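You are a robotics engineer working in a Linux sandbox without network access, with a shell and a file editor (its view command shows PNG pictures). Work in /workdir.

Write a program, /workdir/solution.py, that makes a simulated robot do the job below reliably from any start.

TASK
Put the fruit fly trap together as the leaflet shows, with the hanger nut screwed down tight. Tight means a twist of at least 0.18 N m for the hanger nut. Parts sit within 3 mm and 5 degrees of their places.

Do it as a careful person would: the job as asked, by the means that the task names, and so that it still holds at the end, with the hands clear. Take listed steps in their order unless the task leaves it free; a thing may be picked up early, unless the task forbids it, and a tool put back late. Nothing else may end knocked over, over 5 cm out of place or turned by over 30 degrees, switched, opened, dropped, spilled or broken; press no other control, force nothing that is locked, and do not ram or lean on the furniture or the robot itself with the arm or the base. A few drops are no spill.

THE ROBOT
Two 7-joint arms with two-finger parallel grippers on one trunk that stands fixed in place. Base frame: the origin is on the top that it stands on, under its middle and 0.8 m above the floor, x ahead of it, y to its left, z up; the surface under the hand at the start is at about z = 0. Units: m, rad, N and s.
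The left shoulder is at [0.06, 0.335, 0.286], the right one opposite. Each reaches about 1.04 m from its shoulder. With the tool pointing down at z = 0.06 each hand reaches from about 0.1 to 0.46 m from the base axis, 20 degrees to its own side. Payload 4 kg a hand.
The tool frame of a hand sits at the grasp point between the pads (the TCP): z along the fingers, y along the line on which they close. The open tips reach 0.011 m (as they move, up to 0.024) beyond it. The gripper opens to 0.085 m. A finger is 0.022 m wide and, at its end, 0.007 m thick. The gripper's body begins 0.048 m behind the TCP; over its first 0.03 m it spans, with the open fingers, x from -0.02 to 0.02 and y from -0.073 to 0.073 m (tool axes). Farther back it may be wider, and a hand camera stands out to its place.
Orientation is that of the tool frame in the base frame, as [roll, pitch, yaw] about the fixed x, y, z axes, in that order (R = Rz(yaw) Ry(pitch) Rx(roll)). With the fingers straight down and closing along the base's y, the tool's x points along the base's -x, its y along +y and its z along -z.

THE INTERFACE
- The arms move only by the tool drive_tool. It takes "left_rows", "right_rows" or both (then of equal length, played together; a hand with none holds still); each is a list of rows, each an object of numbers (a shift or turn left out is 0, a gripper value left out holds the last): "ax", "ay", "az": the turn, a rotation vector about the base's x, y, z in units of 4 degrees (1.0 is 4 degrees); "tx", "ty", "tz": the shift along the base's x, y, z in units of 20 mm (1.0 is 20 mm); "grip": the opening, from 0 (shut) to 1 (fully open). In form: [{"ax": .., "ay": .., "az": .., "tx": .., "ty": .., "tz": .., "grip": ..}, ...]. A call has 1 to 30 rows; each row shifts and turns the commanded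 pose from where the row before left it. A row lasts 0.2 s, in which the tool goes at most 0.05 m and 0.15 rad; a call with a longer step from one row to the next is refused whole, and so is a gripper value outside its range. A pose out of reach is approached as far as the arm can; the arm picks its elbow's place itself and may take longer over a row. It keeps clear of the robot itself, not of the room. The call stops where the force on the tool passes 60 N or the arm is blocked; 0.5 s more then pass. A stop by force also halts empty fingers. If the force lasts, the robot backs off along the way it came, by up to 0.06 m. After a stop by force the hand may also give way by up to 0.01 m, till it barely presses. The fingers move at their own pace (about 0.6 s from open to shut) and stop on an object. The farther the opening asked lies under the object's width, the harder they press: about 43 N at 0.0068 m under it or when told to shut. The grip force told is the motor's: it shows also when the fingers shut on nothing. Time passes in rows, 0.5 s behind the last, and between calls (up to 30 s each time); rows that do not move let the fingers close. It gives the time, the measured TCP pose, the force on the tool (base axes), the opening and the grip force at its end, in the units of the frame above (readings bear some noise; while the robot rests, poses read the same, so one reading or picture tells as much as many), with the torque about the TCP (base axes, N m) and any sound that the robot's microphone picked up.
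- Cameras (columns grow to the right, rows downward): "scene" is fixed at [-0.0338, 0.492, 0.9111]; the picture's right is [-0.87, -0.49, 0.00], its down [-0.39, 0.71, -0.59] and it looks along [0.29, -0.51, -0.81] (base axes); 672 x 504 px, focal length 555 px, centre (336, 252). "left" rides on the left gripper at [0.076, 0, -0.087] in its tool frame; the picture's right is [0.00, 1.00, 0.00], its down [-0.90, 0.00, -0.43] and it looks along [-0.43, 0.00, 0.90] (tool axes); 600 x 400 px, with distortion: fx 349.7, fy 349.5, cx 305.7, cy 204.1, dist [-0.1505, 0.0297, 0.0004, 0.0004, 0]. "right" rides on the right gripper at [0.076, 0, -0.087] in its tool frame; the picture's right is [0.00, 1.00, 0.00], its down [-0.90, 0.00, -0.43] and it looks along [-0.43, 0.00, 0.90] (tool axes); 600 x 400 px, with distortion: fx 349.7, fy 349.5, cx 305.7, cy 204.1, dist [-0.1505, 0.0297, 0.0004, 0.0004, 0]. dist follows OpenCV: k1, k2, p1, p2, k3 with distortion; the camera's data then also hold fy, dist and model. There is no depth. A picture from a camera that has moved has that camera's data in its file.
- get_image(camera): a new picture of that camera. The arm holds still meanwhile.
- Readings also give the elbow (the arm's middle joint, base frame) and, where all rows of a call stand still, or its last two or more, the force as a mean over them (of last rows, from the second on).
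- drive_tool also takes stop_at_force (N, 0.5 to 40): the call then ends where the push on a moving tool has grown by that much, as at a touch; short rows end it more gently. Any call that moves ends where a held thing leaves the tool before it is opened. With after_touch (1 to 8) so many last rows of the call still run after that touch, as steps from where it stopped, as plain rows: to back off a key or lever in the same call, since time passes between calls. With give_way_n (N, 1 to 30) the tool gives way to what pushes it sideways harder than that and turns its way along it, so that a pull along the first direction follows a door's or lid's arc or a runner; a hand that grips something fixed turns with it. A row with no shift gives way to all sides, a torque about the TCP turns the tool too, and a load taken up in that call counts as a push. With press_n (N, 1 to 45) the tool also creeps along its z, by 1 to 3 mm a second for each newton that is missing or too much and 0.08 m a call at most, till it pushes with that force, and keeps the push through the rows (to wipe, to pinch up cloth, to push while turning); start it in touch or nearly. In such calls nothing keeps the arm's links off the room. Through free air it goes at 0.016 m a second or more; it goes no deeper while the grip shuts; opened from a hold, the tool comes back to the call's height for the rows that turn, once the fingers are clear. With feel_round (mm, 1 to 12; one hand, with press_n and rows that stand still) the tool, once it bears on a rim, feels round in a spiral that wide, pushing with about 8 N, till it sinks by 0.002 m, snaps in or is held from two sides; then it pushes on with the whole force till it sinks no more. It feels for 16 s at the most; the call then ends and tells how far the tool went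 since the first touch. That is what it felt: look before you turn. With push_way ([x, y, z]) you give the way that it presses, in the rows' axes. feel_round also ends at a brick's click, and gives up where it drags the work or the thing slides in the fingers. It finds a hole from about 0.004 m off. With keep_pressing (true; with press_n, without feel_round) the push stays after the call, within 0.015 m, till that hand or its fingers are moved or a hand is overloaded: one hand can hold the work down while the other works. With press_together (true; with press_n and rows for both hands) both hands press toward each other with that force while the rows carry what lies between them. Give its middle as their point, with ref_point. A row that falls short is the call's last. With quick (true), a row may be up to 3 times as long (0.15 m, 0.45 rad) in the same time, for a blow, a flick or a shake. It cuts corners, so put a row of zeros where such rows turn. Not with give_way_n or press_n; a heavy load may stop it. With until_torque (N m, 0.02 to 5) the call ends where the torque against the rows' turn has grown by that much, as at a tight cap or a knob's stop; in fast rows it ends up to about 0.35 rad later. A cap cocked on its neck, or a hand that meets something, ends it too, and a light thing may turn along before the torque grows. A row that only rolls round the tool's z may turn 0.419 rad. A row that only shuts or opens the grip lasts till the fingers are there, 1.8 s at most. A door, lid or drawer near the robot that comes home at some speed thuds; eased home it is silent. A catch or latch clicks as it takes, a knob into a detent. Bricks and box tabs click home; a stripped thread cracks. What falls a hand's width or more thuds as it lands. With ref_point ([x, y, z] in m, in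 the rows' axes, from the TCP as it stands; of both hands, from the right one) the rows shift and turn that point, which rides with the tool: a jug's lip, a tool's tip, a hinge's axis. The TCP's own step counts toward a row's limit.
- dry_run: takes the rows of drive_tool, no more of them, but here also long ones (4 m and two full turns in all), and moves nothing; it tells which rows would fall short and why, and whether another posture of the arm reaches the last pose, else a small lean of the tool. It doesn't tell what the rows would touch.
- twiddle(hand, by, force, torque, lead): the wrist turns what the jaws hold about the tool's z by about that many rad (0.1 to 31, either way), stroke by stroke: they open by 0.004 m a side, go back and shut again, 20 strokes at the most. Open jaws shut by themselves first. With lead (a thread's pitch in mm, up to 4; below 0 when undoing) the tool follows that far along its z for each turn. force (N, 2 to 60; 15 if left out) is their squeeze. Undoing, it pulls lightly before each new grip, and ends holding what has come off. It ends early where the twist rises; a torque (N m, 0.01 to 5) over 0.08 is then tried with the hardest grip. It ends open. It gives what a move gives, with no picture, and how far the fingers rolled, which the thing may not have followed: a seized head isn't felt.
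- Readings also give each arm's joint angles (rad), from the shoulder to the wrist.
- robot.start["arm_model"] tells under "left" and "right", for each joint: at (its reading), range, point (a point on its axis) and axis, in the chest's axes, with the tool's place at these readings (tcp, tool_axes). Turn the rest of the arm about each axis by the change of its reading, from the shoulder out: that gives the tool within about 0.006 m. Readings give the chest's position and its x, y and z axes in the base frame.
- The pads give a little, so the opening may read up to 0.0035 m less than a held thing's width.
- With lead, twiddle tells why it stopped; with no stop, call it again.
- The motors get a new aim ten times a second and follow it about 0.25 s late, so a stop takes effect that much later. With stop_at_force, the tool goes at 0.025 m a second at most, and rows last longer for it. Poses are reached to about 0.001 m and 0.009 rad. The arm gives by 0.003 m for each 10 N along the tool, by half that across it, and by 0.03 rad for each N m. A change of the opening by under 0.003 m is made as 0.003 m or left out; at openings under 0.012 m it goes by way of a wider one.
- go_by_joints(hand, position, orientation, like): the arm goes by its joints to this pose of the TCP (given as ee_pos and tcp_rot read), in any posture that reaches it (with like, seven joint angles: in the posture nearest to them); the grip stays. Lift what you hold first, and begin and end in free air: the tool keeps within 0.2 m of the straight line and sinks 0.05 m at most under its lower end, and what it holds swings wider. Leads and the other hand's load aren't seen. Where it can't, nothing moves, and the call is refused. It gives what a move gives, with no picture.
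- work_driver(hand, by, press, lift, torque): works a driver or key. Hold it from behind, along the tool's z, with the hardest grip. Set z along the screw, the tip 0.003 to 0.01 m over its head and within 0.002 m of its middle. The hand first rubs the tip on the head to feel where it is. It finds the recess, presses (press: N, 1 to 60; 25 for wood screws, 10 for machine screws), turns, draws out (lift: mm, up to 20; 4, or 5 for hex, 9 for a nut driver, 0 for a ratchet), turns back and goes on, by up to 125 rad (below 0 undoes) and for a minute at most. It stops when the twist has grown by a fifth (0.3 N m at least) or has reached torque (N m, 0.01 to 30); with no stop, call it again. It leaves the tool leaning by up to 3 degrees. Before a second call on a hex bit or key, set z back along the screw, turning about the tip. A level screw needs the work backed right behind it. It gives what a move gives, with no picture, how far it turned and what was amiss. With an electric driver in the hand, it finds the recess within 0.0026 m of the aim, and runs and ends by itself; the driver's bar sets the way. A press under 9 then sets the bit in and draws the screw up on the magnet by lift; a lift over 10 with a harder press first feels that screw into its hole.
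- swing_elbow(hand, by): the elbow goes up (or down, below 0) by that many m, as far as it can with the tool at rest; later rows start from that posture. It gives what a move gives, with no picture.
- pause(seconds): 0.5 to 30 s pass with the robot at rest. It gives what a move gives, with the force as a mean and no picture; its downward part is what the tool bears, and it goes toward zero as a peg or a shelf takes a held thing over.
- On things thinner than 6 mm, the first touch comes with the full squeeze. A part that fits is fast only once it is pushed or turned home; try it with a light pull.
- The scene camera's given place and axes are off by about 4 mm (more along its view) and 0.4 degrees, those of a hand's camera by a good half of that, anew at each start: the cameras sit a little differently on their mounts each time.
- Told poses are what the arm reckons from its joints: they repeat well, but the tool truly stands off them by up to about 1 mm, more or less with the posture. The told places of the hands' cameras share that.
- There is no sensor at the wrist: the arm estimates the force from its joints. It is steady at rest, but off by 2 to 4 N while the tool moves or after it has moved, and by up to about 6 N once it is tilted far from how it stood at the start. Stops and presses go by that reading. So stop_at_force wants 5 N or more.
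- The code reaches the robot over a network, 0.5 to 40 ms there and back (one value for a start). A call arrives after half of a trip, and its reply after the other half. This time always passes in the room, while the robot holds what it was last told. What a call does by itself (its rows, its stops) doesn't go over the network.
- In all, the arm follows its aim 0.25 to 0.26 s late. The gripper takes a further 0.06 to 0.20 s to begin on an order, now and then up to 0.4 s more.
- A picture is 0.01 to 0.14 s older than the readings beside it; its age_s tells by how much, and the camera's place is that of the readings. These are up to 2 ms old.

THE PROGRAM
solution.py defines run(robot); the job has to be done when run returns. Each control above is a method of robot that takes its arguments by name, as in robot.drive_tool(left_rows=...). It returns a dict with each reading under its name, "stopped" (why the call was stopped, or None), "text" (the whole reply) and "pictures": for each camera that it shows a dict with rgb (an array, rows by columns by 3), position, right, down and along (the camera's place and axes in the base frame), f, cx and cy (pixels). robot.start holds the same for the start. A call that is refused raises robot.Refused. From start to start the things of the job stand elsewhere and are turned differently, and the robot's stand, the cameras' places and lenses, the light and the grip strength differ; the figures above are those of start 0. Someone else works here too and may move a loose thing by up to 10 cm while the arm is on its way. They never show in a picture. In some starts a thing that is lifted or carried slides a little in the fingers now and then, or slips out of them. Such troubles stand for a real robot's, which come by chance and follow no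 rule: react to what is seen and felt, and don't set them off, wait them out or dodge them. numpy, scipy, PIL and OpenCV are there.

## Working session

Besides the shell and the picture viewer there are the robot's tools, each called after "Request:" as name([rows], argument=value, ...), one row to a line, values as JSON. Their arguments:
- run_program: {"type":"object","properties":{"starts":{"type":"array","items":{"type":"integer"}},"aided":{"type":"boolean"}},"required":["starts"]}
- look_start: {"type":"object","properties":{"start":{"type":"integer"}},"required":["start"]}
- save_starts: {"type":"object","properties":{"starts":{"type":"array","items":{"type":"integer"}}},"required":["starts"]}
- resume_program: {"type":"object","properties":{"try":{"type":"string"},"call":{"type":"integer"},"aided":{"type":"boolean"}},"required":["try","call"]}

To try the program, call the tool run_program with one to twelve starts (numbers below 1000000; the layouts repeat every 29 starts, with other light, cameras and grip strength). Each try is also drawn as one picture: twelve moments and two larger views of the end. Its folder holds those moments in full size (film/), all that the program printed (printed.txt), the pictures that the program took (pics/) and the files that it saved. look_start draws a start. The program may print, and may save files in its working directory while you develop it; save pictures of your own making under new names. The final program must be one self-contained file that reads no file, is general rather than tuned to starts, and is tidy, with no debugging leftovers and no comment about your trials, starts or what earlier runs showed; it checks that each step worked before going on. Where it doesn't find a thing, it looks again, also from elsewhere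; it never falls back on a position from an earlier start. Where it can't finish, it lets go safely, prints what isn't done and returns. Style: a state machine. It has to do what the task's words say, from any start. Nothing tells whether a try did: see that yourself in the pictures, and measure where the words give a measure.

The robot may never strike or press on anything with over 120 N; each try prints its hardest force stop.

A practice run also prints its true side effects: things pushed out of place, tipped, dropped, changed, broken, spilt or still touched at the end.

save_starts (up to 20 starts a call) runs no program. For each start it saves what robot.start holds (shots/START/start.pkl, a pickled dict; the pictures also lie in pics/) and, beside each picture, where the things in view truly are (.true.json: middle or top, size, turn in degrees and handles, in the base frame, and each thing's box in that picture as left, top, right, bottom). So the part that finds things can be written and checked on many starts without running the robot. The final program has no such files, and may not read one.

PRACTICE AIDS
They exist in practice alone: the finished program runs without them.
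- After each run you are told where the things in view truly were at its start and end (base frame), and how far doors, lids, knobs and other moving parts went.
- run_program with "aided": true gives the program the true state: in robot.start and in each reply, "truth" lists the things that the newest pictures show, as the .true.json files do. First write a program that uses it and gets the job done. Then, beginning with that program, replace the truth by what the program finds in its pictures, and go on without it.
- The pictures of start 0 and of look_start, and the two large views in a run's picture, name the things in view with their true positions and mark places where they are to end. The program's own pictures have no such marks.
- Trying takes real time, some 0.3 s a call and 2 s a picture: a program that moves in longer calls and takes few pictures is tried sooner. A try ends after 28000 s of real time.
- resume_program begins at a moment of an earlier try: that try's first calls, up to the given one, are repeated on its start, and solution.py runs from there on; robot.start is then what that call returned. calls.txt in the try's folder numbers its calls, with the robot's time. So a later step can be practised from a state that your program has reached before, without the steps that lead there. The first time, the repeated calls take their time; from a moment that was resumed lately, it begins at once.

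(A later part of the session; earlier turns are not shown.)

```bash
cd /workdir && ls && wc -l src/*.py
```

```text
__pycache__
a.txt
b.txt
bc.py
bi.py
bm.py
bounds.pkl
bs.py
bs2.py
bs3.py
bt.py
build.sh
bundle.pkl
bv.py
cf.pkl
cn.pkl
co.pkl
dev.py
devlib.py
e1.py
e2.py
e3.py
e4.py
e5.py
ed.py
held_cases.pkl
held_res0.pkl
held_res1.pkl
insp0.pkl
insp1.pkl
kin.py
mem.txt
mk
mk18.txt
mk2.txt
mock.py
mont.py
nutposes.pkl
o1.txt
o2.txt
ov.py
pics
pk.py
pose_027_start14.pkl
pose_027_start18.pkl
pose_027_start2.pkl
pose_030_start18.pkl
pose_030_start5.pkl
pose_sleeve17.pkl
runs
shots
solution.py
src
src_027
src_030b
src_031b
start0
t1.py
t10.py
t11.py
t12.py
t13.py
t14.py
t15.py
t16.py
t17.py
t18.py
t19.py
t2.py
t20.py
t21.py
t22.py
t23.py
t24.py
t25.py
t26.py
t27.py
t28.py
t29.py
t3.py
t30.py
t31.py
t32.py
t33.py
t34.py
t35.py
t36.py
t37.py
t38.py
t39.py
t4.py
t40.py
t41.py
t42.py
t43.py
t44.py
t45.py
t46.py
t47.py
t48.py
t49.py
t5.py
t50.py
t51.py
t52.py
t6.py
t7.py
t8.py
t9.py
tab.py
tab2.py
trap.py
v
vt.py
x_drop.py
x_dry.py
x_flip.py
   93 src/a_geometry.py
  187 src/b_shapes.py
  159 src/c_vision.py
  217 src/d_find.py
  193 src/e_arm.py
  117 src/f_bench.py
  188 src/g_plan.py
  476 src/h_job.py
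 1630 total
```

```bash
cd /workdir && cat src/h_job.py
```

```text
# ---------------------------------------------------------------- the job

State = Enum("State", "WITHDRAW SURVEY LOCATE APPROACH TOPPLE GRASP SET_DOWN ALIGN THREAD TIGHTEN INSPECT RECOVER DONE")

# Parts that are easily told come first, so that their edges are not taken for those of the others.
SEEK_ORDER = (PLATE, SHIELD, HOLDER, RING, STRAINER, SLEEVE, NUT)
# Where to try the rod's tip next when a part's hole has missed it.
PROBES = [np.zeros(3)] + [radius * MM * euler("z", angle)[:, 0] for radius, angles in
                          ((2.2, range(0, 360, 60)), (4, range(30, 360, 60))) for angle in angles]
TIGHT = 0.34
MOST_STEPS, MOST_TROUBLES, MOST_STROKES = 50, 12, 18


class Job:
    """The state machine. Each state's method does one step, checks it, and names the next state."""

    def __init__(self, robot):
        self.robot = robot
        self.arms = [Arm(robot, "left"), Arm(robot, "right")]
        self.bench = Bench()
        self.planner = Planner(self.arms, self.bench)
        self.todo = list(ORDER)
        self.choice = Choice(0.0, self.arms[0], self.arms[0].aim)
        self.hold = self.errand = None
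        self.surveyed = self.tightened = False
        self.steps, self.troubles, self.failed_in = 0, 0, None

    @property
    def part(self):
        """The part in hand: the next to go onto the rod, or one that has to be moved out of its way."""
        return self.errand or self.todo[0]

    @property
    def arm(self):
        return self.choice.arm

    def run(self):
        state = State.WITHDRAW
        while state is not State.DONE and self.steps < MOST_STEPS and self.troubles < MOST_TROUBLES:
            self.steps += 1
            try:
                state = getattr(self, state.name.lower())()
            except Exception as trouble:  # whatever has gone wrong, the hand must be got clear
                print(f"{self.part.name}, {state.name.lower()}: {trouble}")
                self.troubles += 1
                self.failed_in = self.failed_in if state is State.RECOVER else state
                state = State.RECOVER
        self.finish()

    # ---- moving and looking

    def travel(self, arm, goal, halt=None):
        """Goes up, over in the posture that suits the goal, and down to the goal or to a halt on the way there."""
        halt = halt or goal
        arm.rise()
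        holding = self.hold and self.hold.arm is arm
        load = self.hold.held.place(self.part.shape.ring_points[::5]) if holding else np.empty((0, 3))
        for station in self.planner.route(arm, goal, arm.high(halt), load):
            arm.swing(*station)
        arm.head_for(arm.high(halt))
        if halt.p[2] < arm.TRAVEL_HEIGHT - 0.002:
            arm.confirm(arm.high(halt))
            if arm.creep(halt, force=12):
                raise Trouble("the hand met something on its way down")

    def go(self, choice):
        """Takes the other arm out of the way and the chosen one to its pose, or over it where it is to grip."""
        if choice.cost == np.inf:
            raise Trouble("no pose of either hand will do")
        for arm in self.arms:
            if arm is not choice.arm and not arm.parked:
                self.travel(arm, arm.parking)
        self.choice = choice
        self.travel(choice.arm, choice.hand, hovering(choice.hand) if choice.grip else None)

    def look_over(self, arm, spots, lean=25):
        """Yields pictures of the work place round those spots that this arm's camera gets to."""
        for spot in spots:
            choice = self.planner.vantage(arm, np.r_[spot, BOARD_TOP], arm.TRAVEL_HEIGHT, lean)
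            if choice.cost < np.inf:
                self.go(choice)
                yield arm.look()

    def look_for(self, part, spot):
        """Looks at this spot and then all over the work place, at a new slant each time, till the part is found."""
        lean = (25, 0, 45)[self.troubles % 3]
        for arm in sorted(self.arms, key=lambda arm: arm is not self.arm):
            spots = [spot] * (arm is self.arm) + list(self.bench.lookouts(arm.side))
            views = []
            for view in self.look_over(arm, spots, lean):
                views = views[-1:] + [view]
                if self.seek(part, [views]):
                    return
        self.bench.decoys.clear()
        raise Trouble(f"the {part.name} is not to be seen")

    def look_round(self, spot):
        """Two pictures of a spot from different sides, so that the arm's shadow does not lie on it in both."""
        views, headings = [], HEADINGS
        for _ in range(2):
            choice = self.planner.vantage(self.arm, np.r_[spot, BOARD_TOP], self.arm.TRAVEL_HEIGHT, -10, headings)
            if choice.cost < np.inf:
                self.go(choice)
                views.append(self.arm.look())
                headings = HEADINGS[np.abs(wrapped(HEADINGS - heading_of(choice.hand.R))) > 80]
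        return views

    def look_closely(self, choice):
        """Two pictures of the part from where the hand hovers for this grasp; other parts in them are measured anew."""
        things, views = self.bench.things, []
        self.go(choice)
        self.arm.grip(OPEN)
        for hand in self.planner.close_ups(self.arm, self.arm.aim, (choice.hand @ choice.held).place(self.part.shape.ring_points)):
            self.arm.head_for(hand)
            views.append(self.arm.look())
        for waiting in (other for other in SEEK_ORDER if other in self.waiting()):
            last = things[waiting.name][1]
            if any(view.shows(last.place(waiting.shape.ring_points)).mean() > 0.7 for view in views):
                self.seek(waiting, [views], last)
        return views

    def look_at_trap(self, axes):
        """Two pictures of the trap from different sides, with the hand turned alike, and like this if it can be."""
        arm, options = self.arm, SPINS @ axes
        costs, places = self.planner.viewing(arm, options)
        best = (costs + np.abs(wrapped(HEADINGS)) / 20).argmin()
        if costs[best] == np.inf:
            raise Trouble("the camera has no room to look at the trap")
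        views = []
        arm.rise()
        for place in sorted(places[best], key=lambda place: np.linalg.norm(place - arm.aim.p)):
            hand = Pose(place, options[best])
            if arm.aim.near(hand, 0.35, 0.2):
                arm.head_for(hand)
            else:
                self.travel(arm, hand)
            views.append(arm.look())
        return views

    def seek(self, part, sets, last=None):
        """Looks for a loose part in these sets of pictures and notes where it is; tells whether it was found.

        With the pose in which it was last, the search keeps to its surroundings, and less evidence will do right there.
        """
        low, high = (last.p[:2] - 0.13, last.p[:2] + 0.13) if last else self.bench.extent()
        found = max((search([view.without(self.bench.others(part)) for view in views], part, self.bench, low, high)
                     for views in sets), key=lambda found: found.support)
        expected = last and found.pose and np.linalg.norm(found.pose.p - last.p) < 0.006
        if found.support < part.sure * (0.75 if expected else 1):
            return False
        self.bench.things[part.name] = (part.shape, found.pose)
        return True

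    def find_trap(self, views, *other_shapes):
        """Measures where the trap stands; tells how far that is from where it was thought to be."""
        known, pose = self.bench.things[BASE.name]
        views = [view.without(self.bench.others(BASE) + self.load(view)) for view in views]
        found = max((fit(views, shape, scan(views, shape, pose, across).pose, (0.003, 0.003, 0.002, 0.01, 0.01, 0.01))
                     for shape in (known, *other_shapes) for across in (0.003, 0.12)), key=lambda found: found.support)
        if found.support < BASE.seated:
            raise Trouble("the trap is not to be seen")
        self.bench.things[BASE.name] = (known, Pose(np.r_[found.pose.p[:2], self.bench.level(found.pose.p)], pose.R))
        return np.linalg.norm((found.pose.p - pose.p)[:2])

    def waiting(self):
        """The other loose parts whose places are known."""
        return [other for other in self.todo if other is not self.part and other.name in self.bench.things]

    def make_room(self):
        """Names the step that may get a part that neither hand can take within reach."""
        shape, pose = self.bench.things[self.part.name]
        middle = pose.at(shape.height / 2)
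        if self.part in DISCS and pose.tilt() > 120:
            return State.TOPPLE

        def gap(other):
            return np.linalg.norm(self.bench.things[other.name][1].at(other.shape.height / 2) - middle) - other.shape.radius

        nearest = min(self.waiting(), key=gap, default=None)
        if nearest and not self.errand and gap(nearest) < shape.radius + 0.05:
            self.errand = nearest
            return State.APPROACH
        self.bench.decoys.append((*middle[:2], 0.02))
        raise Trouble("neither hand has room to take it")

    def load(self, view):
        return [(self.part.shape, view.hand @ self.hold.held)] if self.hold else []

    def measure_held(self, view):
        """Measures how the part sits in the fingers; tells whether it is still square to them."""
        if not self.arm.holds(self.hold.grip):
            raise Trouble("it has left the fingers")
        shape, pose = self.load(view)[0]
        found = in_the_hand(view, shape, pose)
        if found.support >= 0.3:
            self.hold = self.hold._replace(held=view.hand.inverse() @ found.pose)
        return Pose(np.zeros(3), hand_axes(0, self.hold.grip.lean) @ self.hold.held.R).tilt() < 6

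    def let_go(self):
        self.arm.grip(self.hold.grip.opening)
        self.hold = None

    # ---- the states

    def withdraw(self):
        """Lifts both hands over the leaflet's top and draws them back to the board."""
        for arm in self.arms:
            lifted = arm.aim.shifted(max(0.38 - arm.aim.p[2], 0) * UP)
            arm.head_for(lifted, lifted.shifted((min(0.34 - lifted.p[0], 0), 0, 0)), step=0.025)
        return State.SURVEY

    def survey(self):
        """Finds the base, calibrates both cameras on it, and finds the board and the parts."""
        self.bench.things.clear()
        self.look_for(BASE, self.bench.board)
        self.bench.board = self.bench.trap().p[:2]
        sets = []
        for arm in self.arms:
            self.calibrate(arm)
            sets.append(list(self.look_over(arm, self.bench.lookouts(arm.side)[:2])))
        self.bench.board = board_middle(sum(sets, []), self.bench.board)
        for part in SEEK_ORDER:
            self.seek(part, sets)
        self.surveyed, self.troubles = True, 0
        return State.APPROACH

    def calibrate(self, arm):
        """Works out how the camera sits on its mount from pictures of the base from all round."""
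        views, trap = [], Pose(np.r_[self.bench.trap().p[:2], BOARD_TOP], np.eye(3))
        for headings in (HEADINGS[4:9], HEADINGS[16:21]):
            self.go(self.planner.vantage(arm, trap.at(0.05), 0.16, -18, headings))
            views.append(arm.look())
        views += self.look_at_trap(hand_axes(heading_of(arm.aim.R), 37))
        found = fit(views, BASE.shape, trap, (0.005, 0.005, 0.0002, 0.01, 0.01, 0.01, 0.005, 0.005, 0.005, 0.7, 0.7, 0.7),
                    spreads=(14, 12, 10, 8, 6, 5, 4, 3, 2, 1.5, 1, 1))
        if found.support < BASE.sure:
            raise Trouble("the pictures of the base do not agree")
        arm.mount_error = arm.mount_error @ found.mount
        self.bench.things[BASE.name] = (BASE.shape, found.pose)

    def locate(self):
        """Looks for the part, beginning where it was last."""
        _, last = self.bench.things.pop(self.part.name, (None, self.arm.pose))
        self.look_for(self.part, last.p[:2])
        return State.APPROACH

    def approach(self):
        """Hovers over the part and measures it from two sides, till the grasp stays the same."""
        part, things = self.part, self.bench.things
        if part.name not in things:
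            return State.LOCATE
        for _ in range(4):
            pose = things[part.name][1]
            planned = self.planner.pickup(part, pose)
            views = self.look_closely(planned) if planned.grip else []
            middle = pose.at(part.shape.height / 2)[:2]
            if not (self.bench.on_rod(pose) or self.seek(part, [views], pose) or self.seek(part, [self.look_round(middle)], pose)):
                self.bench.decoys.append((*middle, 0.02))
                raise Trouble("it is not where it was seen")
            choice = self.planner.pickup(part, things[part.name][1], planned)
            if not (planned.grip or choice.grip):
                return self.make_room()
            if planned.grip and choice.grip and choice.hand.near(planned.hand, 0.025, 0.6):
                if not self.arm.aim.near(hovering(choice.hand), 0.12, 0.6):
                    self.go(choice)
                self.choice = choice
                return State.GRASP
        raise Trouble("it does not keep its place")

    def topple(self):
        """Presses down the rim of an overturned disc, so that its other side rises for the fingers."""
        self.go(self.planner.toppling(self.part, self.bench.things[self.part.name][1]))
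        arm, hand = self.arm, self.choice.hand
        self.planner.failures.append(self.choice)
        arm.grip(0.0)
        arm.reach(hovering(hand))
        arm.slide(hand, step=0.004, stop_at_force=6)
        arm.reach(hovering(hand), step=0.01)
        arm.grip(OPEN)
        return State.LOCATE

    def grasp(self):
        """Goes down round the part, makes sure that it is still there, and shuts the fingers."""
        arm, part, (_, _, hand, grip, held) = self.arm, self.part, self.choice
        arm.grip(grip.opening)
        arm.reach(hovering(hand))
        if (arm.creep(poised(hand)) or arm.creep(hand)) and not arm.pose.near(hand, 0.002, 0.05):
            raise Trouble("the fingers met something on the way down")
        found = fit([arm.look()], part.shape, hand @ held, (0.002, 0.002, 0.0005, 0.3, 0.3, 0.01))
        shift = (found.pose.p - (hand @ held).p) * (1, 1, 0)
        if found.support < 0.5 * part.sure or np.linalg.norm(shift) > 0.006:
            raise Trouble("it is not between the fingers")
        if np.linalg.norm(shift) > 0.0012:
            arm.reach(arm.aim.shifted(shift))
        arm.grip(0.0)
        if not arm.holds(grip):
            self.bench.decoys += [(*(hand @ held).at(part.shape.height / 2)[:2], 0.02)] * (arm.opening < 0.002)
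            raise Trouble(f"the fingers shut to {arm.opening / MM:.1f} mm")
        self.hold = self.choice
        if not self.bench.on_rod(self.bench.things.pop(part.name)[1]):
            arm.reach(hovering(arm.aim), step=0.02)
        elif part is NUT:
            return State.TIGHTEN
        return State.ALIGN if grip in part.grips and not self.errand else State.SET_DOWN

    def set_down(self):
        """Sets the part down on a free spot, upright if the grip allows."""
        arm, part = self.arm, self.part
        self.measure_held(arm.look())
        choice = self.planner.set_down(arm, part, self.hold.grip, self.hold.held)
        self.go(choice)
        pose = choice.hand @ self.hold.held
        self.measure_held(arm.look())
        hand = pose @ self.hold.held.inverse()
        arm.reach(hovering(hand))
        touched = arm.creep(hand.shifted(0.008 * UP)) or arm.lower(0.014, step=0.002)
        if not arm.holds(self.hold.grip) or (touched and arm.pose.p[2] > hand.p[2] + 0.014):
            raise Trouble("it did not get down to the board")
        self.let_go()
        self.bench.things[part.name] = (part.shape, landed(part.shape, pose))
        self.errand = None
        arm.reach(poised(arm.aim), hovering(arm.aim), step=0.02)
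        return State.APPROACH

    def align(self):
        """Measures the trap with the hand turned as it will be on the rod, so that the camera's errors cancel."""
        for _ in range(3):
            choice = self.planner.at_rod(self.arm, self.part, self.hold.grip, self.hold.held)
            if choice.cost == np.inf:
                return State.SET_DOWN
            self.choice = choice
            views = self.look_at_trap(choice.hand.R)
            if not self.measure_held(views[-1]):
                return State.SET_DOWN
            if self.find_trap(views) < 0.015:
                return State.THREAD
        raise Trouble("the trap does not keep its place")

    def thread(self):
        """Lowers the part over the rod and down to its seat."""
        arm, part, trap, tip = self.arm, self.part, self.bench.trap(), BASE.shape.height
        axes, seat = (self.choice.hand @ self.choice.held).R, part.seat + part.short

        def hand_at(height, aside=0.0):
            return Pose(trap.at(height) + aside, axes) @ self.hold.held.inverse()

        def foot():
            return (arm.pose @ self.hold.held).p[2] - trap.p[2]

        over = tip + 0.018
        self.travel(arm, hand_at(seat), hand_at(over))
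        if not self.measure_held(arm.look()):
            return State.SET_DOWN
        if part is NUT:
            arm.reach(hand_at(over, 0.008 * axes[:, 0]))
            if not arm.lower(over - tip + 0.012, step=0.002):
                raise Trouble("the rod's tip is not under it")
            tip, over = foot(), foot() + 0.004
            arm.reach(arm.aim.shifted(0.005 * UP))
        entry = 0.008 if part is NUT else min(tip - seat - 0.008, 0.02)
        for probe in PROBES:
            arm.reach(hand_at(over, probe))
            if not arm.lower(over - tip + entry, step=0.002) or (part is NUT and foot() < tip - 0.002):
                break
            over = max(foot(), tip) + 0.004
            arm.reach(arm.aim.shifted((over - foot()) * UP))
        else:
            raise Trouble("its hole does not find the rod")
        if not arm.holds(self.hold.grip):
            raise Trouble("it has left the fingers")
        if part is NUT:
            return State.TIGHTEN
        for nudge in PROBES[:7]:
            arm.reach(hand_at(foot(), probe + nudge))
            touched = arm.lower(max(foot() - seat - 0.008, 0.0)) or arm.lower(foot() - seat + 0.012 * (not part.short), 0.002)
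            if not touched or foot() < seat + 0.003:
                break
            arm.reach(arm.aim.shifted(0.004 * UP))
        if not (touched or part.short) or (part is SLEEVE and foot() > seat + 0.003):
            raise Trouble("it meets no seat")
        self.let_go()
        return State.INSPECT

    def tighten(self):
        """Screws the nut down in half turns, pressing on it so that the base does not turn along."""
        arm, grip, axis = self.arm, self.hold.grip, None
        bearing = math.degrees(math.atan2(*(arm.pose.p - arm.chain.shoulder)[1::-1]))
        loose = [0.05]
        for stroke in range(MOST_STROKES):
            limit = np.median(loose) + TIGHT
            while (left := 90 + wrapped(heading_of(arm.pose.R) - bearing)) > 5:
                if arm.twist(left, 12 if stroke < 3 else 25, until_torque=TIGHT) or arm.torque[2] > limit:
                    if np.mean([(arm.twist(3, 32), arm.torque[2])[1] for _ in range(4)]) > limit:
                        self.tightened = True
                        self.let_go()
                        return State.INSPECT
            loose.append(arm.torque[2])
            if axis is None:
                axis = arm.pose.p + arm.pose.R[:, 0] * self.hold.held.at(NUT.shape.height / 2)[0]
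            place, heading = np.r_[axis[:2], arm.pose.p[2]], heading_of(arm.pose.R)
            arm.grip(grip.opening)
            arm.head_for(arm.aim.shifted(0.02 * UP))
            arm.reach(*(Pose(place + 0.004 * UP, hand_axes(heading + angle, 0)) for angle in (90, 180)),
                      Pose(place, hand_axes(heading + 180, 0)))
            arm.grip(0.0)
            if not arm.holds(grip):
                raise Trouble("the fingers have lost the eye")
        raise Trouble("it does not come tight")

    def inspect(self):
        """Looks whether the part has come to its seat."""
        part = self.part
        self.arm.rise()
        views = self.look_at_trap(hand_axes(heading_of(self.arm.aim.R), 25))
        grown = Shape(*self.bench.things[BASE.name][0].sections, *part.shape.raised(part.seat))
        self.find_trap(views, grown)
        trap = self.bench.trap()
        found = on_the_rod(views, part, trap)
        if found.support < part.seated:
            raise Trouble("it is not on the trap")
        if not in_place(part, found.pose, trap) or (part is NUT and not self.tightened):
            self.bench.things[part.name] = (part.shape, found.pose)
            off = np.linalg.norm(found.pose.p - trap.at(part.seat))
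            raise Trouble(f"it sits {off / MM:.1f} mm and {found.pose.tilt():.0f} degrees off its seat")
        self.bench.things[BASE.name] = (grown, trap)
        print(f"{part.name}: in place")
        self.todo.pop(0)
        self.steps = self.troubles = 0
        self.planner.failures.clear()
        self.bench.decoys.clear()
        return State.APPROACH if self.todo else State.DONE

    def recover(self):
        """Gets the hand clear after a step has failed, and takes the job up where it can."""
        arm = self.arm
        self.planner.failures.append(self.choice)
        arm.drive([{}])
        arm.aim = arm.pose
        if self.hold and arm.holds(self.hold.grip) and self.failed_in is not State.TIGHTEN:
            arm.rise()
            again = self.troubles % 2 and self.hold.grip in self.part.grips and not self.errand
            return State.ALIGN if again else State.SET_DOWN
        self.hold = None
        if arm.opening < OPEN - 0.01:
            arm.grip(self.choice.grip.opening if self.choice.grip else OPEN)
        if self.failed_in is State.GRASP and arm.aim.p[2] < poised(self.choice.hand).p[2]:
            arm.head_for(poised(self.choice.hand), step=0.02)
        arm.rise()
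        if not self.surveyed:
            return State.SURVEY
        if self.errand and self.failed_in in (State.LOCATE, State.APPROACH):
            self.errand = None
            return State.APPROACH
        if self.failed_in in (State.LOCATE, State.THREAD, State.TIGHTEN):
            return State.INSPECT
        return State.APPROACH if self.failed_in in (State.GRASP, State.INSPECT) else State.LOCATE

    def finish(self):
        """Puts down what is still held, takes the hands away, and says what is not done."""
        try:
            if self.hold and self.failed_in is not State.TIGHTEN and self.arm.holds(self.hold.grip):
                self.set_down()
        except (Trouble, self.robot.Refused):
            self.arm.lower(self.arm.pose.p[2])
        if self.hold:
            self.let_go()
        try:
            self.travel(self.arm, self.arm.parking)
        except (Trouble, self.robot.Refused) as trouble:
            print(f"The hand stays where it is: {trouble}")
        missing = ", ".join(part.name for part in self.todo)
        print(f"Not done: {missing}." if missing else "The trap is together and the hanger nut is tight.")


def run(robot):
    Job(robot).run()
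```

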